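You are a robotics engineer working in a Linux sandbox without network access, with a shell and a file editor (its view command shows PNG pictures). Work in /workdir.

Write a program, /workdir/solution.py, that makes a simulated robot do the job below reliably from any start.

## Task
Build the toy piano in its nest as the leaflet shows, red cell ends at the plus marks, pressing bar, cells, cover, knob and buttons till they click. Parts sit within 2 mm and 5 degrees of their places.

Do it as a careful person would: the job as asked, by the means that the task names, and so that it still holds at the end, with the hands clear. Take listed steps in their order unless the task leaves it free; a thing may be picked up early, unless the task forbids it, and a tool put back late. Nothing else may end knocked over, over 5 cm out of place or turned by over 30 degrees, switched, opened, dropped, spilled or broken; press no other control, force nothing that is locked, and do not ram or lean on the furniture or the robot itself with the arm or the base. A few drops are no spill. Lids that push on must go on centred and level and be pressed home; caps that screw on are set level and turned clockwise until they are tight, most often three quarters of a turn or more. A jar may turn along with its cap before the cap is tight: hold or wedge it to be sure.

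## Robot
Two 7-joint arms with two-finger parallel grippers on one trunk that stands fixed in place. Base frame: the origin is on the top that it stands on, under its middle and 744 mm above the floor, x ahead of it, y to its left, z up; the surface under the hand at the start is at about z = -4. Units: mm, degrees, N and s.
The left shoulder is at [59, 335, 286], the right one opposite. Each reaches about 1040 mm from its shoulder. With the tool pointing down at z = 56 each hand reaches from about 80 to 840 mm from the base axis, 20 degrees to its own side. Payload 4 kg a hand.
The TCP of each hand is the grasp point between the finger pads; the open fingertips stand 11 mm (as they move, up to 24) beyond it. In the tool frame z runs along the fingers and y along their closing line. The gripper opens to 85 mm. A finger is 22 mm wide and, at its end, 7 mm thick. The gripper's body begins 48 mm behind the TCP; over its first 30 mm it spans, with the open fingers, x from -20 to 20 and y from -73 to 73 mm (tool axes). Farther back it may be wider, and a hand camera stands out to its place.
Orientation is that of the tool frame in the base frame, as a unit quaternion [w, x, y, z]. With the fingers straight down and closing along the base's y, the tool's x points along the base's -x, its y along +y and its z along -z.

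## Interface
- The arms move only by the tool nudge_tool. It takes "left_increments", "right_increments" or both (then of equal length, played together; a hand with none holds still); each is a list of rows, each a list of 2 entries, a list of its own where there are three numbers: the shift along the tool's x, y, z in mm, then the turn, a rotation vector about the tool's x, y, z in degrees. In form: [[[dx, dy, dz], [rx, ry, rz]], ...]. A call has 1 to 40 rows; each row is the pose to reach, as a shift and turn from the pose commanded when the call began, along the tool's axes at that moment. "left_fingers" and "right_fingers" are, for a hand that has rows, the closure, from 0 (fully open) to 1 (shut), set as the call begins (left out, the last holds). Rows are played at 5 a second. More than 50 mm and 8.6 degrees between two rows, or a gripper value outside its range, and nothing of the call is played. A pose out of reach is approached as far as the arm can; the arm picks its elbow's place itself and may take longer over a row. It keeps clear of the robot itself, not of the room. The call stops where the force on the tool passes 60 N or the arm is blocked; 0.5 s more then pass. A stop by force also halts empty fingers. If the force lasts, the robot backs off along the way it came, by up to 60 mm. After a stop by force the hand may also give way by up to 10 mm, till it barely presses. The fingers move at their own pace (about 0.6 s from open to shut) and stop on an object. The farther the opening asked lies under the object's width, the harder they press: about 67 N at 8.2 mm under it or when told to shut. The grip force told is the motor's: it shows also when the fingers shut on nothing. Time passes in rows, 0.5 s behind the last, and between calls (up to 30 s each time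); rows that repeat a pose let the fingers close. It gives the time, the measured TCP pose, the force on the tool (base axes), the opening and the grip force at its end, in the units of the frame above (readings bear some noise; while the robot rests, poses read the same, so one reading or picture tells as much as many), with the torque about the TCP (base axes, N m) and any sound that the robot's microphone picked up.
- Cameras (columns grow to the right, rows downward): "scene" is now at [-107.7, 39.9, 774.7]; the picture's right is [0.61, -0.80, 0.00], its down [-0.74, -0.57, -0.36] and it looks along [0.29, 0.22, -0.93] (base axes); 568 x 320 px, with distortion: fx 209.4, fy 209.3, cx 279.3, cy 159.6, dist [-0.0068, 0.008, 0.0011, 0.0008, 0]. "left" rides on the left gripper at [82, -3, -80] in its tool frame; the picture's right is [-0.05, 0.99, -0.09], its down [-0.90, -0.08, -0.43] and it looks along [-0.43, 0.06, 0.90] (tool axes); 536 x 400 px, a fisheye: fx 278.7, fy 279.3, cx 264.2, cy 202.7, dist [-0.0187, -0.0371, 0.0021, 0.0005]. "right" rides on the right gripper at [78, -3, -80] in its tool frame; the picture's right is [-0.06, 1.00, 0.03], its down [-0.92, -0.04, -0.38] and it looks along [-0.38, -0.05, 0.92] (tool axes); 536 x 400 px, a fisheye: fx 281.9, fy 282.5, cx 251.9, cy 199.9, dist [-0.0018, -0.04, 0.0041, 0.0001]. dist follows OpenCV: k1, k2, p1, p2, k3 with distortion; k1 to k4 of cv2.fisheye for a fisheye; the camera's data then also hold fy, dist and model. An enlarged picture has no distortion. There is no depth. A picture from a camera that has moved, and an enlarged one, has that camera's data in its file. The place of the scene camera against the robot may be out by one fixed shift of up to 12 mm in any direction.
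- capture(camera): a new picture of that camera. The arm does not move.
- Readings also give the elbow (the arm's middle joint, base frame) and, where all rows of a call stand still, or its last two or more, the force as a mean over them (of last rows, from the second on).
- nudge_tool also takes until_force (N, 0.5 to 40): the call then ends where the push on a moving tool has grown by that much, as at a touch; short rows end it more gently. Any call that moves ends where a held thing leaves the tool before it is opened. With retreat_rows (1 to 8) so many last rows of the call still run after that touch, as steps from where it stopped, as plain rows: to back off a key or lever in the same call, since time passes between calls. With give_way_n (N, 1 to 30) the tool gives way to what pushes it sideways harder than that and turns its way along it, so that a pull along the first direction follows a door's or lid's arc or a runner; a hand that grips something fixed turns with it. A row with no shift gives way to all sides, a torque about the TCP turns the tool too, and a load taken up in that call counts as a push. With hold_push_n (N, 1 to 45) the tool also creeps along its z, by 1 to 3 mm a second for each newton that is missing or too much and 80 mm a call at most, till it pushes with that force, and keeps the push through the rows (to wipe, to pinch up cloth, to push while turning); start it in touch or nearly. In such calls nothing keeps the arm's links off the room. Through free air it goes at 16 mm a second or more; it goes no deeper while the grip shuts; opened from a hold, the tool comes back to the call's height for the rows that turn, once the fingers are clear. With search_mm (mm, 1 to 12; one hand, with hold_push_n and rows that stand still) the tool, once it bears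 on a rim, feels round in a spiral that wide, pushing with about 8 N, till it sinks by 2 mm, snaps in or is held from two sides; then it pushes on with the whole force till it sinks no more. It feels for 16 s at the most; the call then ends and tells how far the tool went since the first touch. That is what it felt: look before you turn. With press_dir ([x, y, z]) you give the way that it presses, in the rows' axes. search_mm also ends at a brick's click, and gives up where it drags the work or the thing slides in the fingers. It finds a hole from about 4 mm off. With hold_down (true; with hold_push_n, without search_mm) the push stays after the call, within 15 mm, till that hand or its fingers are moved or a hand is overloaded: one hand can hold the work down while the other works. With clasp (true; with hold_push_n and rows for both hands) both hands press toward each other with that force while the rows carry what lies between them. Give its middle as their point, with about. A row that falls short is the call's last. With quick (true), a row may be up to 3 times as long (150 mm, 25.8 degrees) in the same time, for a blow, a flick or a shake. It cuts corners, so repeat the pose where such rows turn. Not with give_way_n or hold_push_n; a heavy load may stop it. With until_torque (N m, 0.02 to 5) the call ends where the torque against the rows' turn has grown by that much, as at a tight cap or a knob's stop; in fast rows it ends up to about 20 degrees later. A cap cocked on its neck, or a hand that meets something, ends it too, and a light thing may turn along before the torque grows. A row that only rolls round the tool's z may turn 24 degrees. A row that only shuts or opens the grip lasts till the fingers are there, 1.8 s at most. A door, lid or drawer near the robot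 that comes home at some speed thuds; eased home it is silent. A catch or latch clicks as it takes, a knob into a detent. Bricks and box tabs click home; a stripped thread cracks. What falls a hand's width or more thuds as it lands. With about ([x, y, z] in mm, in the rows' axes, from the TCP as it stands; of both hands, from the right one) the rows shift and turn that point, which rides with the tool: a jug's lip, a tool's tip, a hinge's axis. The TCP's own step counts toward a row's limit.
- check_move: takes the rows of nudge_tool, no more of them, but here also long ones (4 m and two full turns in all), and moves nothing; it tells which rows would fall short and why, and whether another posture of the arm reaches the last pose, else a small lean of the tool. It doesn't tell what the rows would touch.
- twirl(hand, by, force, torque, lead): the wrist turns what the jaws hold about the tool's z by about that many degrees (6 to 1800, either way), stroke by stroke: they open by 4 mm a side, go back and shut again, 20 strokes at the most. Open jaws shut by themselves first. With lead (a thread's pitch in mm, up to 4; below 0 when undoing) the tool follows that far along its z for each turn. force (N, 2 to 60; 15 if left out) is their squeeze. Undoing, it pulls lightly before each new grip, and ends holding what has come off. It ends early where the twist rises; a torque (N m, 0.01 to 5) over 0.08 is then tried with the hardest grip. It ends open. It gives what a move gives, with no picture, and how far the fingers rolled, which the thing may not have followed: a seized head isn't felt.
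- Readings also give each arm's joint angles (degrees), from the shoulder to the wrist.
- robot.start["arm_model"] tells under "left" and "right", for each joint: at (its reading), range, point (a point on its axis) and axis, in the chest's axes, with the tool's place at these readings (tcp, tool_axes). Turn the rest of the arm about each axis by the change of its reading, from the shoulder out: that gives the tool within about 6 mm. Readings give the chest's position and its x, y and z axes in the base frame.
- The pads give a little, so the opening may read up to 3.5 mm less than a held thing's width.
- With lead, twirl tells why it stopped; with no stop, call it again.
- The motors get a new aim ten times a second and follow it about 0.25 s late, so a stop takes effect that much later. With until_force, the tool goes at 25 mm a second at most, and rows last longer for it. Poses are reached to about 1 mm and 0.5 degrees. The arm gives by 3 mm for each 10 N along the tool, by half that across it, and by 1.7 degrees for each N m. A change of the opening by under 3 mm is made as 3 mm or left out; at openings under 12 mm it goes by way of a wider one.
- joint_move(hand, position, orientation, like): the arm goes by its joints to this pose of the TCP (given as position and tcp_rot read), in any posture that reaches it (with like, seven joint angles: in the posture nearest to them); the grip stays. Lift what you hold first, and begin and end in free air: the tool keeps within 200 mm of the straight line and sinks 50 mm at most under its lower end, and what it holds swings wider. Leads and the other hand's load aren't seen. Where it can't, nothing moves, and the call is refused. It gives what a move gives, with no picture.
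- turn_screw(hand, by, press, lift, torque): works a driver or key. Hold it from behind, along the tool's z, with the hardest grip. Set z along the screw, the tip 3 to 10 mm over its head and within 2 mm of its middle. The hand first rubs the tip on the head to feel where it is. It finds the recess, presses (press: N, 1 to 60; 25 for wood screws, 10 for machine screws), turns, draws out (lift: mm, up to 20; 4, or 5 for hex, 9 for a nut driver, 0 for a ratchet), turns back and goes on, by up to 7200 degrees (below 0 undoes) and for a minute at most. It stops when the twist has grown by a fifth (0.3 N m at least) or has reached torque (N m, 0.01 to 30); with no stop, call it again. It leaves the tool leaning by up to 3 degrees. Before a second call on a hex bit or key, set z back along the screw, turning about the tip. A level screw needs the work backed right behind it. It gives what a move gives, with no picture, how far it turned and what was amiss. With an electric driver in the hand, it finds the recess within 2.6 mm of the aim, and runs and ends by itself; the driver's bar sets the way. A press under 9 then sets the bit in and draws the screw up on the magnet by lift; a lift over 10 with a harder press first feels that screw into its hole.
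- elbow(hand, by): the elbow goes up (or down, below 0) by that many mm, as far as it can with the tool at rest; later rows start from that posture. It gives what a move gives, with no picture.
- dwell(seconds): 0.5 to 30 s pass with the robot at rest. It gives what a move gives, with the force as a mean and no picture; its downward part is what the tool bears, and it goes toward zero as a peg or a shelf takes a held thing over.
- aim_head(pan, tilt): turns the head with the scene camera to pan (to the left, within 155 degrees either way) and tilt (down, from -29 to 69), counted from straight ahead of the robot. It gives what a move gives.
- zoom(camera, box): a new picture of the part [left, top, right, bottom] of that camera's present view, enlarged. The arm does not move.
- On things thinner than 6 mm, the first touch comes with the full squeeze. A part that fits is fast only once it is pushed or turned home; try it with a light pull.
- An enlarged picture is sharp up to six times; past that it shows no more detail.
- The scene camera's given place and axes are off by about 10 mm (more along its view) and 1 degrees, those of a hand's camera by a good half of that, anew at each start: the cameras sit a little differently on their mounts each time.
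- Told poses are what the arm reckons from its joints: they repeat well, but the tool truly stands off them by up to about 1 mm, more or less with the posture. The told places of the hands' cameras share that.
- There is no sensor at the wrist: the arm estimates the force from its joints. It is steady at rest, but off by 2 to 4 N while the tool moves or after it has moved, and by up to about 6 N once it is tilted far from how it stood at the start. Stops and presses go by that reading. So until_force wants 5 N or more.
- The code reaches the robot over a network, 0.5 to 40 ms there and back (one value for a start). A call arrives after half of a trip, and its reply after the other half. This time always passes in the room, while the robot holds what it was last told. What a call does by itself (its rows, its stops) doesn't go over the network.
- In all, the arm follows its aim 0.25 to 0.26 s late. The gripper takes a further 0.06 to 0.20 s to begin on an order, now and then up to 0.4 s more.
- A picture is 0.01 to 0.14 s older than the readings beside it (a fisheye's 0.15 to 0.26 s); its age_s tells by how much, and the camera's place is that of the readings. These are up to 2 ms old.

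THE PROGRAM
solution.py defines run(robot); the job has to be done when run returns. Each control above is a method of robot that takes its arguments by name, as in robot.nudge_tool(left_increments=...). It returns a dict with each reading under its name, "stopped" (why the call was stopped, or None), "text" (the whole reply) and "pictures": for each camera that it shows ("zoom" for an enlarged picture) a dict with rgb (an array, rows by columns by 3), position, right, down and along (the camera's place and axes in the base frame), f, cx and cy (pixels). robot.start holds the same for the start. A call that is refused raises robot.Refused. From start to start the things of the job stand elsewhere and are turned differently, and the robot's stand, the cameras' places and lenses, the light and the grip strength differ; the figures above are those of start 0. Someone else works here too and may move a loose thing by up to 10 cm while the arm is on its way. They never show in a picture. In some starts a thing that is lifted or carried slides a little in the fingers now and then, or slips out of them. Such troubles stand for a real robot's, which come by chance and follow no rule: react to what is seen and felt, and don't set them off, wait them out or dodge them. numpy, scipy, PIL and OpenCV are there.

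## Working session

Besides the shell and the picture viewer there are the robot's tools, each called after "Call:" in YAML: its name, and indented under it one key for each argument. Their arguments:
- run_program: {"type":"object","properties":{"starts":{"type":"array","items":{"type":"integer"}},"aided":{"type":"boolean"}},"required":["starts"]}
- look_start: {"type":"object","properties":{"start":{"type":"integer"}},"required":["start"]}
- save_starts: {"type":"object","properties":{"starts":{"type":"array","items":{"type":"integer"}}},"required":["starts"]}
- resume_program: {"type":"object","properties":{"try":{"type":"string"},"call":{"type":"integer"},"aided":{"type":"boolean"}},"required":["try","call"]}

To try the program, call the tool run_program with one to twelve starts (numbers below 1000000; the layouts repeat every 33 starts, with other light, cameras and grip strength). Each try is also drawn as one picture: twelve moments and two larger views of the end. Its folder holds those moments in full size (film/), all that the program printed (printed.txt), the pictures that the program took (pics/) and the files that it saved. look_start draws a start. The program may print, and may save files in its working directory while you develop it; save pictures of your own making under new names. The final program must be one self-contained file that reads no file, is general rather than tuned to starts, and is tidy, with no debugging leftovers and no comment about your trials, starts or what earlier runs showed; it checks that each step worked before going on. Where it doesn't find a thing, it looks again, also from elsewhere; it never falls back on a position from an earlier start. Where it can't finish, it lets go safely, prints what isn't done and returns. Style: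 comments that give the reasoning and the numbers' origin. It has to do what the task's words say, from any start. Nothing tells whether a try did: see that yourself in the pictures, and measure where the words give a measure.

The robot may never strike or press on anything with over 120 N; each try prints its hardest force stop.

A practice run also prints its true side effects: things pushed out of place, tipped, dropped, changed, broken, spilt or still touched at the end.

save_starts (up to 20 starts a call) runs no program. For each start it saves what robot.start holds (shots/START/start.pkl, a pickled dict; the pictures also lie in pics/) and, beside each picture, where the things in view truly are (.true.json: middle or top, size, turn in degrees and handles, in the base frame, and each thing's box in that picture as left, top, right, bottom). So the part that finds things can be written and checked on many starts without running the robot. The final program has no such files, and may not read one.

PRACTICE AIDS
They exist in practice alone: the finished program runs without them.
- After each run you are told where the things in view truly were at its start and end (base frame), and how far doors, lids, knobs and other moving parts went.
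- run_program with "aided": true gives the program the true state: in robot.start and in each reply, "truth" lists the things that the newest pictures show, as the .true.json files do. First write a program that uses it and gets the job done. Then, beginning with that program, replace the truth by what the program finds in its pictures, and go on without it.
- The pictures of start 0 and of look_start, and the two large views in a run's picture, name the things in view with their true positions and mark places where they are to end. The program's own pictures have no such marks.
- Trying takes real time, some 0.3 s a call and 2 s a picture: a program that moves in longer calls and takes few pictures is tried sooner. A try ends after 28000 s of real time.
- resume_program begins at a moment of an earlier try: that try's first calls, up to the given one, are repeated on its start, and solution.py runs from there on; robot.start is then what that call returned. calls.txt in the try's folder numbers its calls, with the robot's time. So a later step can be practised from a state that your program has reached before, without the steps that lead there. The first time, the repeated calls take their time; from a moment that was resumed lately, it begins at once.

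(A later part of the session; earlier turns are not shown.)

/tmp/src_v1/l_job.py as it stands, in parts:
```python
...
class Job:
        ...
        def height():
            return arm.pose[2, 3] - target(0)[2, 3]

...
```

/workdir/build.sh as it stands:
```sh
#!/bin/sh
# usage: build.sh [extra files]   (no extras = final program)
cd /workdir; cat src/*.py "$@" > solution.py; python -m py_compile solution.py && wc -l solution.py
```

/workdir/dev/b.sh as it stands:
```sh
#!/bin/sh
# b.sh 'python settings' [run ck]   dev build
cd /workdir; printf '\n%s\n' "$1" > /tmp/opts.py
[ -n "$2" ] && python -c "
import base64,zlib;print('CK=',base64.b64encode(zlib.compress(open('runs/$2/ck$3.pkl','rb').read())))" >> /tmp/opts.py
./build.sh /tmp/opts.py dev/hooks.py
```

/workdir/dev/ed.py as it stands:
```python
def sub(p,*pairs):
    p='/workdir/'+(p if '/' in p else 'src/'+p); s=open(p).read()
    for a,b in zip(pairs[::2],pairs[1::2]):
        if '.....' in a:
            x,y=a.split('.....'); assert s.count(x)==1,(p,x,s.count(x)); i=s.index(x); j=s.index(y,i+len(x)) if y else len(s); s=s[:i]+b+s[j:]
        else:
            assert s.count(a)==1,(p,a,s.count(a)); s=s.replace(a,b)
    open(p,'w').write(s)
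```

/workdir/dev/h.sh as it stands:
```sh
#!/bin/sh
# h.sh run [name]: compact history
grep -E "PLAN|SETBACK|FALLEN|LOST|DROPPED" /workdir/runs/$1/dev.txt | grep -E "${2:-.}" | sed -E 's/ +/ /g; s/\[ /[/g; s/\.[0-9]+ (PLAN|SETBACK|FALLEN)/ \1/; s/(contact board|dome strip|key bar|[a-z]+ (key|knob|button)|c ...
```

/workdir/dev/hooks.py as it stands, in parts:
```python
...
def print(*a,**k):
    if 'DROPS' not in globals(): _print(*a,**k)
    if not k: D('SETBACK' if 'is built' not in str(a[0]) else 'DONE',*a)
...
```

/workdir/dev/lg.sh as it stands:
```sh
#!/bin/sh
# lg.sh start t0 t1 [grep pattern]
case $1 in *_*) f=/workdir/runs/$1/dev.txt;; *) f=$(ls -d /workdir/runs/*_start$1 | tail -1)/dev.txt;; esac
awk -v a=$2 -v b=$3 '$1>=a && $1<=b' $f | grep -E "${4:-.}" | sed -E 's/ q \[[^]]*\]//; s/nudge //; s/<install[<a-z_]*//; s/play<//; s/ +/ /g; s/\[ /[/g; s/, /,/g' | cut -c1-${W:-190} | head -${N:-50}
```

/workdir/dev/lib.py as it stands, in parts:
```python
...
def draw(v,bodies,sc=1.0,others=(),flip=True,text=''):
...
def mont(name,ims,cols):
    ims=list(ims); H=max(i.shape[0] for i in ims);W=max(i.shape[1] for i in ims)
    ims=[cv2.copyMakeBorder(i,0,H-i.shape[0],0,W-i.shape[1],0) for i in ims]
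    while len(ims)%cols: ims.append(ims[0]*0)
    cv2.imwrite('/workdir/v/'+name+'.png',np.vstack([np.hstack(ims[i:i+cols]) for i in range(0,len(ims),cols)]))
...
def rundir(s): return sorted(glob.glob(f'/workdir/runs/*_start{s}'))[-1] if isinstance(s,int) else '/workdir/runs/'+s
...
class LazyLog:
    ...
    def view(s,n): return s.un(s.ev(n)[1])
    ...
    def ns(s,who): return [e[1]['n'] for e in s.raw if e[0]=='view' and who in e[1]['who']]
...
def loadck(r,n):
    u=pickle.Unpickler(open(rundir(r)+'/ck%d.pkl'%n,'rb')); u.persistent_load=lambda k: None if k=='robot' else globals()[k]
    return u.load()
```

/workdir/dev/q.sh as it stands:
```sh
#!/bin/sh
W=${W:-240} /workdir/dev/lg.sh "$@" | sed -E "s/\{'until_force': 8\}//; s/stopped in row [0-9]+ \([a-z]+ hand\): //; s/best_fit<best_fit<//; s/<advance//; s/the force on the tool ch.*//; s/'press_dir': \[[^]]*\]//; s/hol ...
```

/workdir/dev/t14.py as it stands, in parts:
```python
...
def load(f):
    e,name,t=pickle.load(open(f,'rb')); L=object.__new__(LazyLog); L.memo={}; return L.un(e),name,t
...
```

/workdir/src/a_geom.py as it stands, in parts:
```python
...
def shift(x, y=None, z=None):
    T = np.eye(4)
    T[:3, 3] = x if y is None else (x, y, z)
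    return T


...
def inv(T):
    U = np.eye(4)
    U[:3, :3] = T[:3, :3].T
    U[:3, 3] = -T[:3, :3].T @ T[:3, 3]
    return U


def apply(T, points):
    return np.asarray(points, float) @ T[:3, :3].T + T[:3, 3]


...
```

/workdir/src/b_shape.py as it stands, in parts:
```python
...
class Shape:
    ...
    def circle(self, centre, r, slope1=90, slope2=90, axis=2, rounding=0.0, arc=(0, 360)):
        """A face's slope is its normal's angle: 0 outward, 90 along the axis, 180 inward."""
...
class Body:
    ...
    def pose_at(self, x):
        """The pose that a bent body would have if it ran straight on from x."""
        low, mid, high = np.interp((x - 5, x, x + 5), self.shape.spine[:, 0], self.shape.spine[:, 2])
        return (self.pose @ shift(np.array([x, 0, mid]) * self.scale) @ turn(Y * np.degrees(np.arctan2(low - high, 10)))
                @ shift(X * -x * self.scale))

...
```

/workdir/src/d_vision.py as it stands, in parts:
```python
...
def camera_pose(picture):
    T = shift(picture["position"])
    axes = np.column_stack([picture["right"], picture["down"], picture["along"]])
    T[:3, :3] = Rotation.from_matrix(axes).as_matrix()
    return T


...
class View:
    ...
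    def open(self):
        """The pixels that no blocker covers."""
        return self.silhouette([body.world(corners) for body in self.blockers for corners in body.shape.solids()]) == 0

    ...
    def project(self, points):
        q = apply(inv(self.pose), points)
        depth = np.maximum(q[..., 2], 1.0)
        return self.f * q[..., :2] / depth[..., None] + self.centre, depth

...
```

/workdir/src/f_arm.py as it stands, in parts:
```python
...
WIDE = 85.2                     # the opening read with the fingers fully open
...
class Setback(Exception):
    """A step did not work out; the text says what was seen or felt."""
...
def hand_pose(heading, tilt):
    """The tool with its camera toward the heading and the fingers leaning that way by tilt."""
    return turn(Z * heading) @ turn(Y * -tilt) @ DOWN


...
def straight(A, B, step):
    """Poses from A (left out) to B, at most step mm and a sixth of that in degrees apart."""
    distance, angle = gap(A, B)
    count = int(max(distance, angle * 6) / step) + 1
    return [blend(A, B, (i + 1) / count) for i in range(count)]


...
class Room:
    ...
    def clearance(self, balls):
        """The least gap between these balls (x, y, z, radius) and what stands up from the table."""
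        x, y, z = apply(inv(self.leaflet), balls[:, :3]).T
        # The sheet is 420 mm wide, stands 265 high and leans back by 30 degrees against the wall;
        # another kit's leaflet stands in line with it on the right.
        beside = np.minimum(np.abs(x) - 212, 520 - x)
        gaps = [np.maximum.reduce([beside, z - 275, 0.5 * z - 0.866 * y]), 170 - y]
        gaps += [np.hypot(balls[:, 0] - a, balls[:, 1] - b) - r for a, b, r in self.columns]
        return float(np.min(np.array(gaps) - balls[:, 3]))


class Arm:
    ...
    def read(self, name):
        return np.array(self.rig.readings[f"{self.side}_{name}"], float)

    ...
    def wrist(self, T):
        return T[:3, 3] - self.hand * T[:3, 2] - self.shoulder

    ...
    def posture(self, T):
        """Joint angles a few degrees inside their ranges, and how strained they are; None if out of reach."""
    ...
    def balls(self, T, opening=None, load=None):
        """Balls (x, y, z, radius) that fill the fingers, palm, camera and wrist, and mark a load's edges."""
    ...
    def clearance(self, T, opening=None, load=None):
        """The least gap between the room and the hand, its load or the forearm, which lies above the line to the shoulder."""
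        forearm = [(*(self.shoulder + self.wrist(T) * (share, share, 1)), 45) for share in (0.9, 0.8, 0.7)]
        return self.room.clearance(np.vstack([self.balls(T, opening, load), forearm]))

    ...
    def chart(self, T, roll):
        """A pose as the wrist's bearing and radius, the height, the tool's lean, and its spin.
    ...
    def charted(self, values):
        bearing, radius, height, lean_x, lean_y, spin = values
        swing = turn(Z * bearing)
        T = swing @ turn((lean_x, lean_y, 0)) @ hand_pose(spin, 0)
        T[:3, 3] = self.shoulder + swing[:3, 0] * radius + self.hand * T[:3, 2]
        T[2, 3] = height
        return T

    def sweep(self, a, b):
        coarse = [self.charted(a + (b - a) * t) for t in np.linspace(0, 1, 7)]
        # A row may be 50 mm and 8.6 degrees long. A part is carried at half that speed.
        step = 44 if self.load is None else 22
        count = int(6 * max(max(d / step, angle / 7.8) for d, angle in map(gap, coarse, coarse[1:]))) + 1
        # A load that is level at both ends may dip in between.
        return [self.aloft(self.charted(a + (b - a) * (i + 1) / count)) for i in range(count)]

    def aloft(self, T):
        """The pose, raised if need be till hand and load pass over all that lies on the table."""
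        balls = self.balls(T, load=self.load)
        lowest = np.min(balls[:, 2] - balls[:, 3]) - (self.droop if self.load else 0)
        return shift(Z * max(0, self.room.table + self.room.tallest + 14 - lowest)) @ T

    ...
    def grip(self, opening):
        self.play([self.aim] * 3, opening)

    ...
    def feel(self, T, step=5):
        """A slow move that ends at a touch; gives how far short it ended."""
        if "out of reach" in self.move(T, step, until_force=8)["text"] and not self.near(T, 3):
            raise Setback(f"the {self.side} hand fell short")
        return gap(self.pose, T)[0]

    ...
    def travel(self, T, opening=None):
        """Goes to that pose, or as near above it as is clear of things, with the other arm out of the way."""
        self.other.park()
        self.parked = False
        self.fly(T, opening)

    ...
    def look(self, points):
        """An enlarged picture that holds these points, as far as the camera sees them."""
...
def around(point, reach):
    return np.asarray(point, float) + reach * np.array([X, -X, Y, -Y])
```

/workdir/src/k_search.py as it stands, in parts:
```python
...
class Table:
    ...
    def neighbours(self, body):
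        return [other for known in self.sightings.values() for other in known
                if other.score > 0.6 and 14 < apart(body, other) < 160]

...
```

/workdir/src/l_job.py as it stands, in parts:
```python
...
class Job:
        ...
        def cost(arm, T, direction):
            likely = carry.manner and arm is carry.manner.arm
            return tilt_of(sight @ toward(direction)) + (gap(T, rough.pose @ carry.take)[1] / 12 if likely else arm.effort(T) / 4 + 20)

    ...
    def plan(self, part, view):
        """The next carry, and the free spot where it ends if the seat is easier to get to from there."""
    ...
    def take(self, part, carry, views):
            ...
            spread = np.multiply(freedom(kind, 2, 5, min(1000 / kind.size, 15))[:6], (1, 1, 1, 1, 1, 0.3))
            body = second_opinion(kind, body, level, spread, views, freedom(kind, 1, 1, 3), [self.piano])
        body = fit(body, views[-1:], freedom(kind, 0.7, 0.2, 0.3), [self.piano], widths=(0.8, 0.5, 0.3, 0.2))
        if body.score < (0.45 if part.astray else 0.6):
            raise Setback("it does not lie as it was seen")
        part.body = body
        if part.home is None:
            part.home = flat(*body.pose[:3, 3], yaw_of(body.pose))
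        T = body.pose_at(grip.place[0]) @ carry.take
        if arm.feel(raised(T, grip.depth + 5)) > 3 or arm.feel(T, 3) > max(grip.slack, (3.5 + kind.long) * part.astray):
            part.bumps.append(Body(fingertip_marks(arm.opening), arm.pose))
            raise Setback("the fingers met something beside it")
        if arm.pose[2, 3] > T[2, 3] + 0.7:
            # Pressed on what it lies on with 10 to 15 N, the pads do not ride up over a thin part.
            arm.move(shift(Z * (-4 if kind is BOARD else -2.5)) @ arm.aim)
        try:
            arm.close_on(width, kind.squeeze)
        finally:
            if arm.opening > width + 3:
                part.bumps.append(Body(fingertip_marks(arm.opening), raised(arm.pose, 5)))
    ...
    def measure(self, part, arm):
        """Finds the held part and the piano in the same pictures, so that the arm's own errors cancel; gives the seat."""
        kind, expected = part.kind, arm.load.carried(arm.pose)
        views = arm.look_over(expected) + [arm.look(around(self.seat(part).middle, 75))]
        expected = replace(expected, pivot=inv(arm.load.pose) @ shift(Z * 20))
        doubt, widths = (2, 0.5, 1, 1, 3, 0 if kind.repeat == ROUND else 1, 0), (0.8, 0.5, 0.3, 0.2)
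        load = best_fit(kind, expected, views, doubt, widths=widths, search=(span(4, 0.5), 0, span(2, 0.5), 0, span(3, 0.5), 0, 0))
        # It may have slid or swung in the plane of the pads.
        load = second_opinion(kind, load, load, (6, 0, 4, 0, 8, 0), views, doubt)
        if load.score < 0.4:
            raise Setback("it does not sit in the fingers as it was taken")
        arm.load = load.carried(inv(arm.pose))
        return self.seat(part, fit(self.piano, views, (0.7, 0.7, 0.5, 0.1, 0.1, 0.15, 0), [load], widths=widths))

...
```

View /workdir/v/b.png

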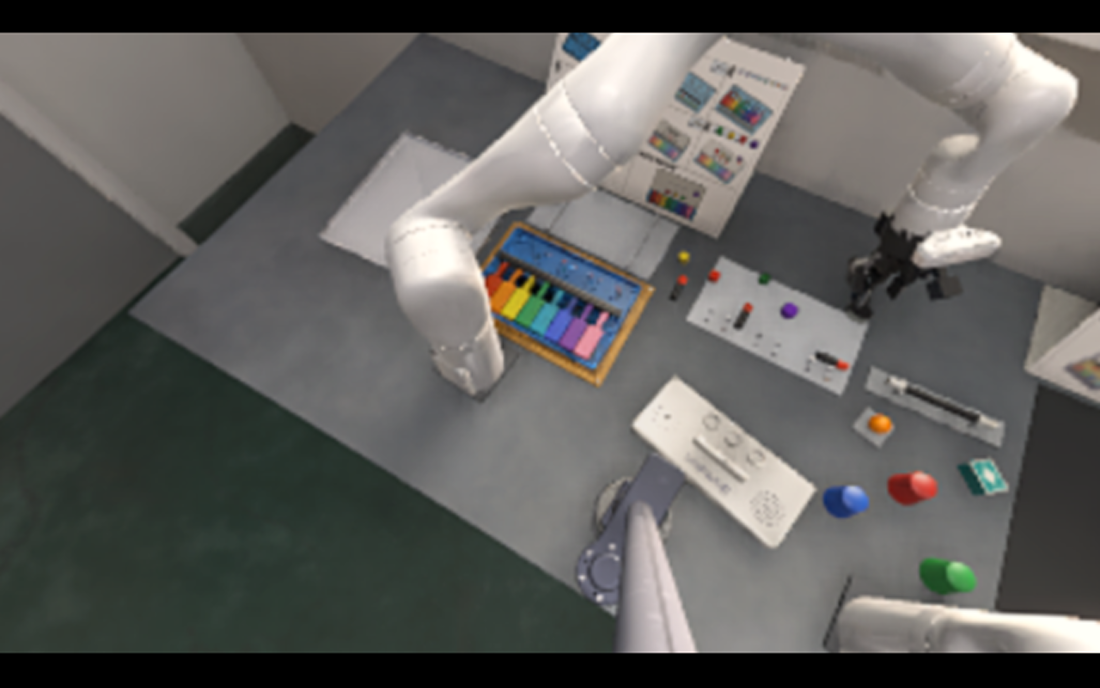

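```bash
cd /workdir && ls runs/033_start210/ck*.pkl | sed 's/.*ck//' | sort -n | head -2 && CK=$(ls runs/033_start210/ck*.pkl | sed 's/.*ck//; s/.pkl//' | sort -n | head -1) && dev/b.sh '
def resumed(job):
    arm=job.arms[1]; F=job.room.leaflet
    for z,tilt in ((130,85),(250,80),(420,60)):
        T=F@shift(450,-110,z)@hand_pose(90,tilt)
        D(arm.posture(T))
        try:
            arm.travel(T,WIDE); arm.look(apply(arm.pose@arm.mount,around(Z,0.78)))
        except Setback as e: D(e)
' 033_start210 $CK; echo $CK; sed -n 120,140p dev/hooks.py
```

```text
62.pkl
94.pkl
2728 solution.py
62
        job.__dict__.pop('_u',None); _wrap(Job,'install',_once); job.build()
_inst=Job.install
def _inst2(self,part):
    if not part.seated and self.parts.index(part)<globals().get('UPTO',99):
        try: _inst(self,part)
        except Lost as e:
            if 'DROPS' not in globals(): raise
            D('LOST',e)
Job.install=_inst2
_run=run
def run(robot):
    t=_tm.process_time()
    try: _run(robot)
    except BaseException: D(_tb.format_exc()); _print(_tb.format_exc().splitlines()[-1])
    finally:
        _pk.dump(LOG,open('log.pkl','wb')); D('END cpu %.0f'%(_tm.process_time()-t),'views',NV[0])
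```

Call:
resume_program:
  try: "033_start210"
  call: 62

```text
start 210: the program ran to its end; ended at 173 s after 5 calls; force stops 0; side effects: none; picture: runs/034_start210/film.png
truly, at the start (base frame, mm): contact board middle [360.0, 306.0, 6.0], turned -76.0 degrees; dome strip middle [416.0, 312.0, 8.0], turned -85.0 degrees; red piano key middle [296.0, 616.0, 2.0], turned 104.0 degrees; orange piano key middle [179.0, 689.0, 2.0], turned 92.0 degrees; yellow piano key middle [314.0, 512.0, 2.0], turned -97.0 degrees; green piano key middle [310.0, 684.0, 2.0], turned -73.0 degrees; teal piano key middle [189.0, 577.0, 2.0], turned 159.0 degrees; blue piano key middle [485.0, 626.0, -1.0], turned -66.0 degrees; purple piano key middle [192.0, 488.0, 2.0], turned -111.0 degrees; pink piano key middle [39.0, 497.0, -1.0], turned -27.0 degrees; large speaker middle [500.0, -142.0, 2.0], turned -107.0 degrees; key bar middle [447.0, 312.0, 9.0], turned 94.0 degrees; dry cell middle [372.0, 128.0, -1.0], turned 6.0 degrees; dry cell middle [383.0, 12.0, 5.0], turned 3.0 degrees; dry cell middle [390.0, -140.0, 5.0], turned -82.0 degrees; piano cover middle [149.0, -63.0, 15.0], turned 82.0 degrees
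truly, at the end (base frame, mm): contact board middle [360.0, 306.0, 6.0], turned -76.0 degrees; dome strip middle [416.0, 312.0, 8.0], turned -85.0 degrees; red piano key middle [296.0, 616.0, 2.0], turned 104.0 degrees; orange piano key middle [179.0, 689.0, 2.0], turned 92.0 degrees; yellow piano key middle [314.0, 512.0, 2.0], turned -97.0 degrees; green piano key middle [310.0, 684.0, 2.0], turned -73.0 degrees; teal piano key middle [189.0, 577.0, 2.0], turned 159.0 degrees; blue piano key middle [485.0, 626.0, -1.0], turned -66.0 degrees; purple piano key middle [192.0, 488.0, 2.0], turned -111.0 degrees; pink piano key middle [39.0, 497.0, -1.0], turned -27.0 degrees; large speaker middle [500.0, -142.0, 2.0], turned -107.0 degrees; key bar middle [447.0, 312.0, 9.0], turned 94.0 degrees; dry cell middle [372.0, 128.0, -1.0], turned 6.0 degrees; dry cell middle [383.0, 12.0, 5.0], turned 3.0 degrees; dry cell middle [390.0, -140.0, 5.0], turned -82.0 degrees; piano cover middle [149.0, -63.0, 15.0], turned 82.0 degrees
```

```bash
cd /workdir && cut -c1-170 runs/034_start210/dev.txt; cat > /tmp/t.py <<'EOF'
exec(open('/workdir/dev/lib.py').read())
job=loadck('033_start210',62); F=job.room.leaflet
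for arm in job.arms:
  for z in (150,300,450,600):
    ok=[(x,y,h,t) for x in (300,450,600) for y in (-150,-80,0) for h,t in ((90,40),(90,60),(90,80),(270,-20),(270,-40),(270,-60),(270,-80)) if arm.posture(F@shift(x,y,z)@hand_pose(h,t))]
    print(arm.side,z,[o for o in ok if o[3] in(-60,-40,80)][:6])
EOF
python3 /tmp/t.py
```

```text
 156.6 None
 160.8    c63 nudge l fly<park<travel 18  p [531.5, 402.5, 290.0] F [0.3, -0.4, 2.1] o 85.3 0.1 q [-13, 24, 3, 80, -11, 77, 96]  
 164.9    c64 nudge l fly<park<travel 18  p [139.6, 781.5, 310.1] F [0.5, -0.6, 2.4] o 85.3 0.0 q [-59, 22, 32, 81, -12, 80, 104]  
 164.9 out of the right hand's reach
 164.9 None
 164.9 out of the right hand's reach
 164.9 (array([ 62.8 , -13.75,   0.  , 127.84,  69.89,  51.35, -98.15]), 0)
 169.1    c65 nudge r fly<travel<resumed 15  p [460.1, -474.3, 368.7] F [-2.3, -1.3, 0.3] o 85.3 0.1 q [-7, 1, -8, 104, 33, 60, -81]  
 173.2    c66 nudge r fly<travel<resumed 14  p [413.7, -139.4, 411.8] F [-1.2, -0.7, 3.2] o 85.3 0.1 q [12, -17, -36, 127, 58, 34, -86]  
 173.2  view 0 right resumed<run<run
 173.2 END cpu 0 views 1
left 150 [(300, -150, 270, -40), (300, -150, 270, -60), (300, -80, 270, -40), (300, -80, 270, -60), (300, 0, 90, 80), (300, 0, 270, -40)]
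left 300 [(300, -150, 90, 80), (300, -150, 270, -40), (300, -150, 270, -60), (300, -80, 90, 80), (300, -80, 270, -40), (300, -80, 270, -60)]
left 450 [(300, -150, 90, 80), (300, -150, 270, -40), (300, -150, 270, -60), (300, -80, 90, 80), (300, -80, 270, -40), (300, -80, 270, -60)]
left 600 [(300, -150, 90, 80), (300, -150, 270, -40), (300, -150, 270, -60), (300, -80, 90, 80), (300, -80, 270, -40), (300, -80, 270, -60)]
right 150 [(300, -150, 270, -40), (300, -150, 270, -60), (300, -80, 90, 80), (300, -80, 270, -40), (300, -80, 270, -60), (300, 0, 90, 80)]
right 300 [(300, -150, 90, 80), (300, -150, 270, -40), (300, -150, 270, -60), (300, -80, 90, 80), (300, -80, 270, -40), (300, -80, 270, -60)]
right 450 [(300, -150, 90, 80), (300, -150, 270, -40), (300, -150, 270, -60), (300, -80, 90, 80), (300, -80, 270, -40), (300, -80, 270, -60)]
right 600 [(300, -150, 90, 80), (300, -150, 270, -40), (300, -150, 270, -60), (300, -80, 90, 80), (300, -80, 270, -40), (300, -80, 270, -60)]
```

```bash
cd /workdir && dev/b.sh '
def resumed(job):
    arm=job.arms[1]; F=job.room.leaflet
    for z,h,tilt in ((250,270,-60),(420,90,75),(550,90,60)):
        T=F@shift(380,-50,z)@hand_pose(h,tilt)
        D(arm.posture(T))
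        try:
            arm.travel(T,WIDE); arm.look(apply(arm.pose@arm.mount,around(Z,0.78)))
        except Setback as e: D(e)
' 033_start210 62
```

```text
2728 solution.py
```

Call:
resume_program:
  try: "033_start210"
  call: 62

```text
start 210: the program ran to its end; ended at 191 s after 13 calls; force stops 0; side effects: none; picture: runs/035_start210/film.png
truly, at the start (base frame, mm): contact board middle [360.0, 306.0, 6.0], turned -76.0 degrees; dome strip middle [416.0, 312.0, 8.0], turned -85.0 degrees; red piano key middle [296.0, 616.0, 2.0], turned 104.0 degrees; orange piano key middle [179.0, 689.0, 2.0], turned 92.0 degrees; yellow piano key middle [314.0, 512.0, 2.0], turned -97.0 degrees; green piano key middle [310.0, 684.0, 2.0], turned -73.0 degrees; teal piano key middle [189.0, 577.0, 2.0], turned 159.0 degrees; blue piano key middle [485.0, 626.0, -1.0], turned -66.0 degrees; purple piano key middle [192.0, 488.0, 2.0], turned -111.0 degrees; pink piano key middle [39.0, 497.0, -1.0], turned -27.0 degrees; large speaker middle [500.0, -142.0, 2.0], turned -107.0 degrees; key bar middle [447.0, 312.0, 9.0], turned 94.0 degrees; dry cell middle [372.0, 128.0, -1.0], turned 6.0 degrees; dry cell middle [383.0, 12.0, 5.0], turned 3.0 degrees; dry cell middle [390.0, -140.0, 5.0], turned -82.0 degrees; piano cover middle [149.0, -63.0, 15.0], turned 82.0 degrees
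truly, at the end (base frame, mm): contact board middle [360.0, 306.0, 6.0], turned -76.0 degrees; dome strip middle [416.0, 312.0, 8.0], turned -85.0 degrees; red piano key middle [296.0, 616.0, 2.0], turned 104.0 degrees; orange piano key middle [179.0, 689.0, 2.0], turned 92.0 degrees; yellow piano key middle [314.0, 512.0, 2.0], turned -97.0 degrees; green piano key middle [310.0, 684.0, 2.0], turned -73.0 degrees; teal piano key middle [189.0, 577.0, 2.0], turned 159.0 degrees; blue piano key middle [485.0, 626.0, -1.0], turned -66.0 degrees; purple piano key middle [192.0, 488.0, 2.0], turned -111.0 degrees; pink piano key middle [39.0, 497.0, -1.0], turned -27.0 degrees; large speaker middle [500.0, -142.0, 2.0], turned -107.0 degrees; key bar middle [447.0, 312.0, 9.0], turned 94.0 degrees; dry cell middle [372.0, 128.0, -1.0], turned 6.0 degrees; dry cell middle [383.0, 12.0, 5.0], turned 3.0 degrees; dry cell middle [390.0, -140.0, 5.0], turned -82.0 degrees; piano cover middle [149.0, -63.0, 15.0], turned 82.0 degrees
```

```bash
cd /workdir && cat > /tmp/t.py <<'EOF'
exec(open('/workdir/dev/lib.py').read())
job=loadck('033_start210',62); F=job.room.leaflet
L=LazyLog('035_start210'); ims=[]
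for n in L.ns(''):
    v=L.view(n); im=draw(v,[],0.8,text='%d %s'%(n,apply(inv(F),v.eye).round()),flip=False)
    for z in range(0,700,50):
        uv,d=v.project(apply(F,np.array([[380,170,z]],float)))
        if d[0]>0: p=tuple(int(u*0.8) for u in uv[0]); cv2.circle(im,p,2,(0,0,255),-1); cv2.putText(im,str(z),p,0,0.35,(0,0,255))
    ims.append(im)
mont('a',ims,3)
EOF
python3 /tmp/t.py
```

```text
(no output)
```

View /workdir/v/a.png

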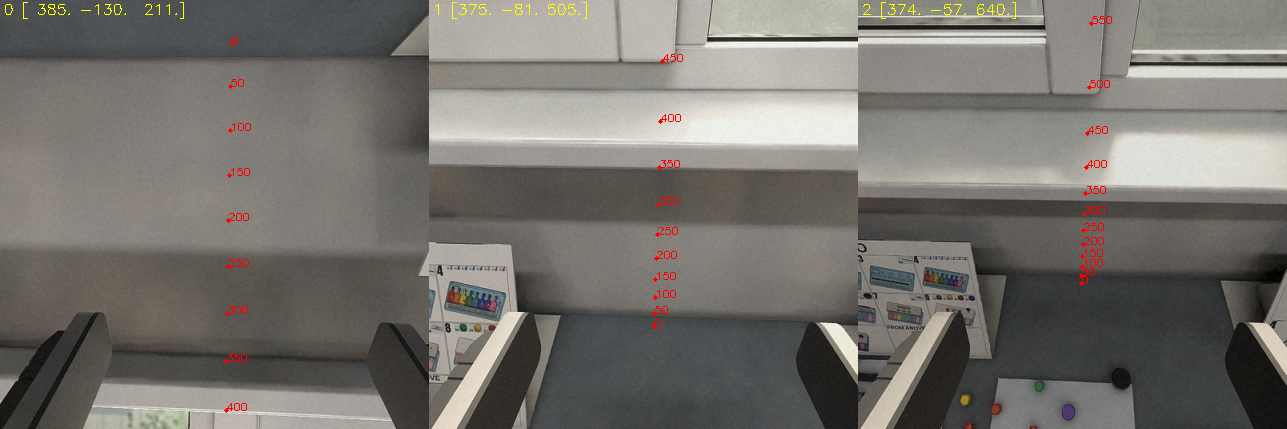

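```bash
cd /workdir && ls runs/033_start200/pics | head -4; cat > /tmp/t.py <<'EOF'
exec(open('/workdir/dev/lib.py').read())
ims=[]
for s in list(range(200,211))+[155]:
    r=os.path.basename(sorted(glob.glob('/workdir/runs/03[23]_start%d'%s))[-1])
    cks=sorted(int(os.path.basename(f)[2:-4]) for f in glob.glob(rundir(r)+'/ck*.pkl'))
    F=loadck(r,cks[0]).room.leaflet
    p=pickle.load(open('/workdir/shots/%d/start.pkl'%(s%33),'rb'))['pictures']['scene']
    C=camera_pose(p)
    x,y=np.meshgrid(np.arange(-700,900,4.),np.arange(330,-100,-4.))
    q=apply(inv(C)@F,np.dstack([x,y,0*x]).reshape(-1,3)); uv=(q[:,:2]/q[:,2:]*p['f']+(p['cx'],p['cy'])).reshape(*x.shape,2).astype(np.float32)
    im=cv2.remap(p['rgb'][:,:,::-1],uv[...,0],uv[...,1],cv2.INTER_LINEAR); im=np.uint8(np.clip(im*1.5,0,255))
    im[int((330-200)/4),::6]=(0,0,255); cv2.putText(im,str(s),(3,100),0,0.4,(0,255,255)); ims.append(im)
mont('a',ims,3)
EOF
python3 /tmp/t.py
```

```text
000_left.json
000_left.png
000_right.json
000_right.png
```

View /workdir/v/a.png

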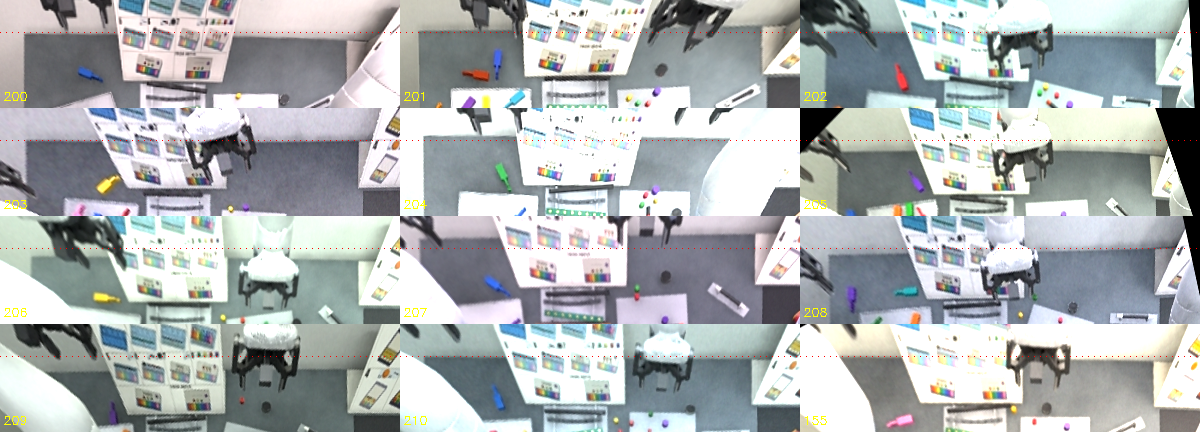

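```bash
cd /workdir && cat > /tmp/e.py <<'EOF'
exec(open('/workdir/dev/ed.py').read())
sub('f_arm.py','''        # another kit's leaflet stands in line with it on the right.
''','''        # another kit's leaflet stands in line with it on the right. A window sill juts out just above the wrist's height.
''','''170 - y]''','''170 - y, np.maximum(140 - y, 280 - z)]''')
sub('l_job.py','''        T = body.pose_at(grip.place[0]) @ carry.take
        if arm.feel(''','''        T = body.pose_at(grip.place[0]) @ carry.take
        if arm.clearance(T) < -10:
            raise Setback("the hand has no room to take it that way")
        if arm.feel(''')
EOF
python3 /tmp/e.py; grep -E " c33[0-4] " runs/033_start204/dev.txt | cut -c1-200; cat > /tmp/t.py <<'EOF'
exec(open('/workdir/dev/lib.py').read())
job=loadck('033_start204',333); a=job.arms[1]
print(a.pose, a.chart(a.pose,a.read('joint angles')[6]), a.clearance(a.pose), a.wrist(a.pose)+a.shoulder, np.linalg.norm(a.wrist(a.pose)))
print(a.balls(a.pose).round())
spin = np.clip(a.chart(a.pose, a.read("joint angles")[6])[5], -140, 140)
B=a.charted([a.sign * 80, 460, 310, 0, 0, spin]); A=a.aloft(a.aim)
print([round(a.clearance(T)) for T in a.sweep(a.chart(A,a.read('joint angles')[6]),a.chart(B,a.posture(B)[0][6]))])
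for d in (X*80,X*190):
  print([(round(a.clearance(T)),round(np.linalg.norm(a.wrist(T)))) for T in straight(A,shift(d)@A,35)])
  print([round(a.clearance(T)) for T in a.sweep(a.chart(shift(d)@A,a.read('joint angles')[6]),a.chart(B,a.posture(B)[0][6]))])
EOF
python3 /tmp/t.py
```

```text
 617.5    c330 nudge r grip<release<let_go 3  p [61.8, 209.2, 64.7] F [-2.2, 0.8, -2.9] o 12.8 0.1 q [75, 49, -26, 85, 23, 52, 144]  
 618.9    c331 nudge r release<let_go<install 4  p [61.9, 208.9, 89.7] F [-1.1, -0.1, -1.5] o 12.8 0.0 q [74, 47, -27, 84, 23, 55, 145]  
 624.1    c332 nudge r fly<travel<look_from 20  p [167.1, 147.6, 91.3] F [0.5, 3.6, -4.0] o 85.1 0.1 q [34, 54, -31, 92, -24, 53, 121]  
 626.5    c334 nudge r fly<travel<look_from 7  p [167.3, 146.5, 91.3] F [-0.7, 3.3, -4.6] o 85.1 0.0 q [34, 54, -31, 92, -24, 53, 121]  
[[ -0.67   0.34  -0.66 167.1 ]
 [  0.24   0.94   0.24 147.6 ]
 [  0.71  -0.    -0.71  91.3 ]
 [  0.     0.     0.     1.  ]] [ 52.24 510.5   91.3   42.69  13.85 107.82] 111.43661101003875 [372.6   73.7  310.61] 511.09758930849404
[[152. 105.  92.  12.]
 [180.  77. 128.  22.]
 [195.  83. 140.  22.]
 [183. 190.  92.  12.]
 [222. 194. 127.  22.]
 [230. 180. 139.  22.]
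 [233. 124. 162.  48.]
 [280. 107. 212.  48.]
 [326.  90. 261.  48.]
 [373.  74. 311.  48.]
 [174. 146. 212.  30.]]
[153, 190, 194, 171, 150, 133, 118, 106, 96, 88, 77, 70, 66, 65, 68, 77, 85, 96, 110, 129, 151, 176, 205, 221, 220, 219, 218, 216, 215, 214]
[(130, 528), (150, 545), (172, 564)]
[169, 144, 121, 102, 86, 72, 62, 55, 51, 50, 48, 46, 47, 52, 65, 74, 86, 102, 122, 146, 172, 202, 229, 226, 224, 221, 219, 216, 214]
[(134, 531), (158, 552), (181, 574), (150, 597), (118, 621), (86, 645)]
[64, 44, 27, 13, 2, -6, -10, -12, -11, -7, 0, 9, 22, 31, 39, 50, 64, 82, 103, 126, 152, 181, 212, 240, 236, 231, 227, 223, 218, 214]
```

```bash
cd /workdir && cat > /tmp/e.py <<'EOF'
exec(open('/workdir/dev/ed.py').read())
sub('l_job.py','''        if not places:.....    def settle''','''        places.sort(key=lambda place: cost(*place))
        # Where there is no way to one place, there is mostly none to its neighbours.
        for arm, T, _ in places[:2] + places[3::4]:
            with suppress(Setback):
                arm.travel(T, WIDE)
                return arm, arm.look(around(body.middle, size / 2 + 35))
        raise Setback("no camera can get over it")

''')
EOF
python3 /tmp/e.py; dev/b.sh '' 033_start204 331; grep -h "does not lie\|not where" runs/033_*/dev.txt | wc -l; for r in 200 203; do N=6 dev/h.sh 033_start$r; done
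```

```text
2723 solution.py
9
 P tilt 1 left Grip [14 0] 22 0 0 30 ! it slipped out of the fingers 
224 F #53 v25 0.00 [349 -117 0.84] up [0.05 0.19 -0.98] [([385, -140, 21], 6)] ! not there 
242 F #66 v29 0.96 [385 -138 20] up [-0.1 0.03 0.99] [([385, -140, 21], 6)] P tilt 6 left Grip [14 0] 22 0 20 68 P tilt 0 left Grip [0 0] 16 0 13 8 P tilt 1 left Grip [0 -72] 25 90 13 89 P t
1054 F #573 v170 0.97 [394 -300 8.92] up [0. -0. 1.] [([394, -301, 9.0], 139)] P tilt 0 left Grip [0 0] 14 0 13 38 P tilt 1 left Grip [0. 9.3] 8.6 0 13 8 P tilt 2 right Grip [0 0] 24 0 0 0 P
1240 F #633 v194 0.79 [403 -309 9.21] up [0.26 0.97 -0.01] [] P tilt 91 right Pinch [0. 0. 7.] 17 -90 45 41 
1296 F #649 v198 0.92 [459 -75 8.54] up [0. 0.01 1. ] [] P tilt 1 left Grip [0 0] 17 0 0 6 P tilt 0 right Grip [0 0] 17 0 0 0 P tilt 3 right Grip [0 0] 17 0 0 0  

 P tilt 2 left Grip [14 0] 22 0 13 95 ! it slipped out of the fingers 
197 F #51 v23 0.95 [510 308 13] up [0. 0. 1.] [([510, 309, 13], 0)] P tilt 0 left Grip [-14 0] 22 0 13 103 P tilt 0 left Grip [0 0] 16 0 13 8 ! it slipped out of the fingers 
288 F #227 v37 0.69 [561 295 11] up [-0. -0.01 1. ] [([561, 296, 14], 0)] P tilt 1 left Grip [0 0] 16 0 0 19 ! it slipped out of the fingers 
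340 F #369 v41 0.66 [561 295 11] up [-0. -0.01 1. ] [([561, 295, 14], 0)] P tilt 1 right Grip [0 0] 16 0 20 30 P tilt 1 left Grip [0 -22] 8.1 90 0 40 ! it does not lie as it was seen ! not t
```

Call:
resume_program:
  try: "033_start204"
  call: 331
  aided: true

```text
start 204: the program ran to its end; ended at 1384 s after 412 calls; force stops 0; side effects: none; picture: runs/036_start204/film.png
truly, at the start (base frame, mm): contact board middle [441.0, -63.0, 8.0], turned -96.0 degrees; dome strip middle [488.0, -67.0, 9.0], turned -92.0 degrees; red piano key middle [382.0, 457.0, 1.0], turned 73.0 degrees; orange piano key middle [307.0, 205.0, 6.0], turned 70.0 degrees; yellow piano key middle [306.0, 315.0, 6.0], turned -115.0 degrees; green piano key middle [588.0, 211.0, 1.0], turned 113.0 degrees; teal piano key middle [160.0, 485.0, 1.0], turned -84.0 degrees; blue piano key middle [430.0, 164.0, 6.0], turned -129.0 degrees; purple piano key middle [54.0, 186.0, 1.0], turned -18.0 degrees; pink piano key middle [77.0, 32.0, 1.0], turned 2.0 degrees; large speaker middle [429.0, -454.0, 7.0], turned 59.0 degrees; key bar middle [532.0, -85.0, 11.0], turned -87.0 degrees; dry cell middle [400.0, -281.0, 12.0], turned -93.0 degrees; dry cell middle [432.0, -347.0, 8.0], turned 178.0 degrees; dry cell middle [382.0, -497.0, 8.0], turned -168.0 degrees; piano cover middle [188.0, -371.0, 18.0], turned -91.0 degrees
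truly, at the end (base frame, mm): contact board middle [243.0, -58.0, 8.0], turned 88.0 degrees; dome strip middle [243.0, -58.0, 15.0], turned 88.0 degrees; red piano key middle [275.0, 41.0, 26.0], turned -92.0 degrees; orange piano key middle [274.0, 13.0, 26.0], turned -92.0 degrees; yellow piano key middle [273.0, -17.0, 26.0], turned -91.0 degrees; green piano key middle [272.0, -45.0, 26.0], turned -92.0 degrees; teal piano key middle [271.0, -74.0, 26.0], turned -92.0 degrees; blue piano key middle [270.0, -102.0, 26.0], turned -92.0 degrees; purple piano key middle [270.0, -131.0, 26.0], turned -91.0 degrees; pink piano key middle [269.0, -160.0, 26.0], turned -92.0 degrees; large speaker middle [360.0, 36.0, 12.0], turned 29.0 degrees; key bar middle [317.0, -61.0, 36.0], turned 88.0 degrees; dry cell middle [357.0, -136.0, 18.0], turned -92.0 degrees; dry cell middle [358.0, -81.0, 17.0], turned -92.0 degrees; dry cell middle [360.0, -25.0, 17.0], turned -92.0 degrees; piano cover middle [337.0, -62.0, 45.0], turned -92.0 degrees
purple key: it does not lie as it was seen
purple key: it is not where it was thought to be
cell 1: it slipped out of the fingers
The piano is built.
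```

```bash
cd /workdir && cat > dev/slips.py <<'EOF'
import glob,re,sys,collections
tot=collections.Counter()
for pat in sys.argv[1:]:
  for f in sorted(glob.glob('/workdir/runs/%s_*/dev.txt'%pat)):
    L=open(f).read().splitlines(); plan=close=None
    for i,l in enumerate(L):
        if ' PLAN ' in l: plan=re.sub(r'\s+',' ',l)
        if 'close_on<take' in l: close=l; tot[plan.split('[')[0].split()[-1]]+=1
        if 'slipped out' in l:
            c=[x for x in L[:i] if re.search(r' c\d+ ',x)][-1]
            g=lambda s:(float(s.split()[0]),eval(re.search(r' p (\[.*?\])',s)[1]),re.search(r' o (\S+ \S+)',s)[1])
            a,b=g(close),g(c)
            print(f.split('/')[3].replace('start',''),plan.split('[')[0].split()[-1],re.search(r'tilt \d+ \w',plan)[0],' '.join(plan.split(']')[2].split()[1:3]),'o',a[2],'dt %.1f'%(b[0]-a[0]),'d',[round(y-x) for x,y in zip(a[1],b[1])],c.split()[4][:24])
print(tot)
EOF
python3 dev/slips.py 024 030 033
```

```text
024_20 board tilt 0 l 0 0 o 23.2 23.6 dt 3.5 d [-183, 48, 53] fly<travel<insert
024_23 key tilt 1 l 270 10 o 7.9 37.9 dt 2.1 d [8, -26, 60] fly<travel<insert
024_28 knob tilt 2 r 0 0 o 27.7 76.1 dt 1.4 d [1, 0, 61] fly<travel<insert
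024_38 2 tilt 1 l 180 10 o 13.3 57.8 dt 3.8 d [70, 164, 61] fly<travel<insert
030_100 key tilt 2 l 90 13 o 8.1 44.5 dt 2.1 d [14, -13, 64] fly<travel<insert
030_100 1 tilt 0 r 180 0 o 14.0 33.7 dt 1.3 d [0, 0, 48] fly<travel<insert
030_100 1 tilt 0 r 90 0 o 50.4 37.1 dt 1.9 d [0, -1, 51] fly<travel<set_aside
030_100 1 tilt 0 l 180 30 o 14.4 36.8 dt 3.3 d [-7, 153, 60] fly<travel<insert
030_100 button tilt 2 r 0 0 o 17.6 33.8 dt 1.7 d [-1, 0, 67] fly<travel<insert
030_115 board tilt 0 l 0 40 o 20.9 15.8 dt 2.6 d [-103, -2, 53] fly<travel<insert
033_200 board tilt 1 l 0 0 o 21.6 20.7 dt 3.8 d [-85, -15, 52] fly<travel<insert
033_200 3 tilt 0 r 0 0 o 13.7 47.5 dt 6.0 d [91, 344, 63] fly<travel<insert
033_200 button tilt 3 r 0 0 o 17.6 50.9 dt 3.2 d [-1, 125, 80] fly<travel<insert
033_203 board tilt 2 l 0 13 o 20.9 17.6 dt 2.0 d [-12, 7, 54] fly<travel<insert
033_203 strip tilt 0 l 0 13 o 14.8 18.8 dt 2.2 d [-1, 0, 96] fly<travel<insert
033_203 strip tilt 1 l 0 0 o 15.1 23.8 dt 2.1 d [-2, 0, 94] fly<travel<insert
033_204 board tilt 1 l 0 0 o 22.4 26.2 dt 17.2 d [-199, -24, 8] move<feel<insert
033_204 key tilt 2 r 270 0 o 8.3 97.1 dt 1.2 d [0, 1, 40] fly<travel<insert
033_206 board tilt 1 r 0 13 o 21.5 18.2 dt 1.3 d [0, 0, 51] fly<travel<carry_askew
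033_206 board tilt 1 r 0 20 o 21.5 18.3 dt 5.5 d [-108, 4, 52] fly<travel<carry_askew
033_210 button tilt 1 r 0 0 o 17.7 55.7 dt 2.8 d [-35, 35, 85] fly<travel<insert
Counter({'key': 246, 'button': 86, '1': 40, 'board': 35, '2': 34, '3': 33, 'bar': 32, 'strip': 30, 'speaker': 28, 'knob': 27, 'cover': 26})
```

```bash
cd /workdir && python3 dev/slips.py 016 017 018 | grep -E "board|Counter" | cut -c1-150; for s in 201 202 204 205 206 207 208 209 210; do T=$(grep "TRY.*dome strip" runs/033_start$s/dev.txt | head -1 | awk '{print $1}'); echo $s $(awk -v T=$T '$1<T' runs/033_start$s/dev.txt | grep "fit#.*best_fit<measure" | sed -E 's/ +/ /g; s/fit#.* sc/sc/; s/ n [0-9]+//; s/ s [0-9.]+$//; s/\[ /[/g' | head -2); done; W=200 dev/q.sh 033_start204 195 222 'c[0-9]|SETB'
```

```text
018_29 board tilt 0 l 0 0 o 20.5 34.0 dt 5.6 d [87, -219, 52] fly<travel<set_aside
Counter({'key': 215, 'button': 72, 'board': 59, '3': 43, 'bar': 30, 'cover': 30, 'strip': 27, '1': 27, '2': 27, 'speaker': 25, 'knob': 22})
201 217.4 sc 1.00 d [0.42 0.14 -0.31] [-0.33 0.12 0.07] 219.4 sc 1.00 d [-0.11 -0.3 0.05] [-0.18 -0. 0.06]
202 192.6 sc 0.99 d [0.27 -0.15 0.62] [0.3 -0.08 0.17] 194.5 sc 0.99 d [-0.29 -0. -0.35] [0.15 0.1 -0.08]
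204 206.5 sc 1.00 d [-0.11 0.06 -0.28] [0.36 0.23 0.01] 208.5 sc 1.00 d [0.22 -0.04 -0.15] [0.09 0.06 -0.06]
205 200.1 sc 0.98 d [0.21 0.15 0.06] [-0.2 -0.27 0.21] 202.0 sc 0.97 d [0.08 0.14 0.17] [-0.15 -0.01 -0.02]
206 353.4 sc 1.00 d [-0.12 -0.16 0.32] [-0.2 -0.11 0.14] 355.3 sc 1.00 d [0.04 -0.2 0.1 ] [-0.24 0.05 0.16]
207 200.7 sc 0.99 d [0.04 -0.34 -0.29] [0.58 -0.05 0.15] 202.8 sc 0.99 d [0.27 0.18 -0.09] [0.21 -0.03 -0.03]
208 192.0 sc 0.99 d [-0.15 -0.15 -0.07] [-0.47 -0. -0.32] 193.9 sc 1.00 d [-0.04 0.23 -0.2 ] [-0.19 0.03 -0.1 ]
209 194.8 sc 1.00 d [-0.12 -0.13 -0.29] [-0.24 -0.07 -0.01] 196.8 sc 1.00 d [0.13 0.28 0.2 ] [-0.07 -0.01 0.02]
210 204.2 sc 1.00 d [0.45 -0.44 0.29] [0.55 0.1 0.21] 206.0 sc 0.99 d [-0.39 0.8 0.18] [0.37 0.1 -0.05]
 198.0 c74 l fly<travel<insert 17 p [344.6,-72.3,82.7] F [0.3,1.4,-0.9] o 22.4 26.4 
 201.8 c75 l fly<travel<insert 16 p [242.5,-73.2,83.2] F [0.2,2.6,-0.5] o 22.4 26.6 
 204.0 c76 elbow l travel<insert 0 p [242.8,-73.0,82.4] F [0.5,2.2,0.3] o 22.4 26.9 {'left hand out of reach,approached as far as the arm can': 'row 1'}
 205.2 c77 l move<fly<travel 3 p [243.7,-72.7,82.4] F [0.3,2.1,-0.4] o 22.4 26.8 
 206.5 c78 l move<insert 4 p [242.7,-73.0,59.4] F [-0.3,2.0,1.3] o 22.4 27.0 
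 208.5 c82 l move<feel<insert 6  p [242.9,-73.2,44.2] F [-0.5,0.6,1.0] o 22.4 26.2 
 209.9 c86 l move<insert 3 p [243.3,-73.0,41.9] F [-1.3,0.9,0.8] o 22.4 26.5 
 211.3 c87 l move<feel<insert 5  p [243.4,-72.6,37.0] F [0.2,1.3,0.7] o 18.9 0.1 STOP the held thing left the tool; the commanded pose is now the measur
 211.3 SETBACK contact board: it slipped out of the fingers
 212.4 c88 l grip<release<let_go 3 p [243.4,-72.5,36.9] F [0.2,1.4,0.7] o 22.7 0.0 
 213.8 c89 l release<let_go 4 p [243.6,-72.2,62.0] F [-0.6,0.4,0.5] o 22.7 0.3 
 218.4 c90 l fly<travel<look_from 20 p [365.1,-56.9,129.1] F [0.7,1.6,-1.2] o 85.1 0.1 
 220.5 c91 elbow l travel<look_from<examine 0 p [364.0,-57.4,129.7] F [0.7,1.5,-0.9] o 85.1 0.1 {'left hand out of reach,approached as far as the arm can': 'row 1'}
 221.7 c92 l move<fly<travel 3 p [363.4,-56.8,130.1] F [0.2,1.8,-0.2] o 85.1 0.1 
```

```bash
cd /workdir && dev/b.sh ''
```

```text
2722 solution.py
```

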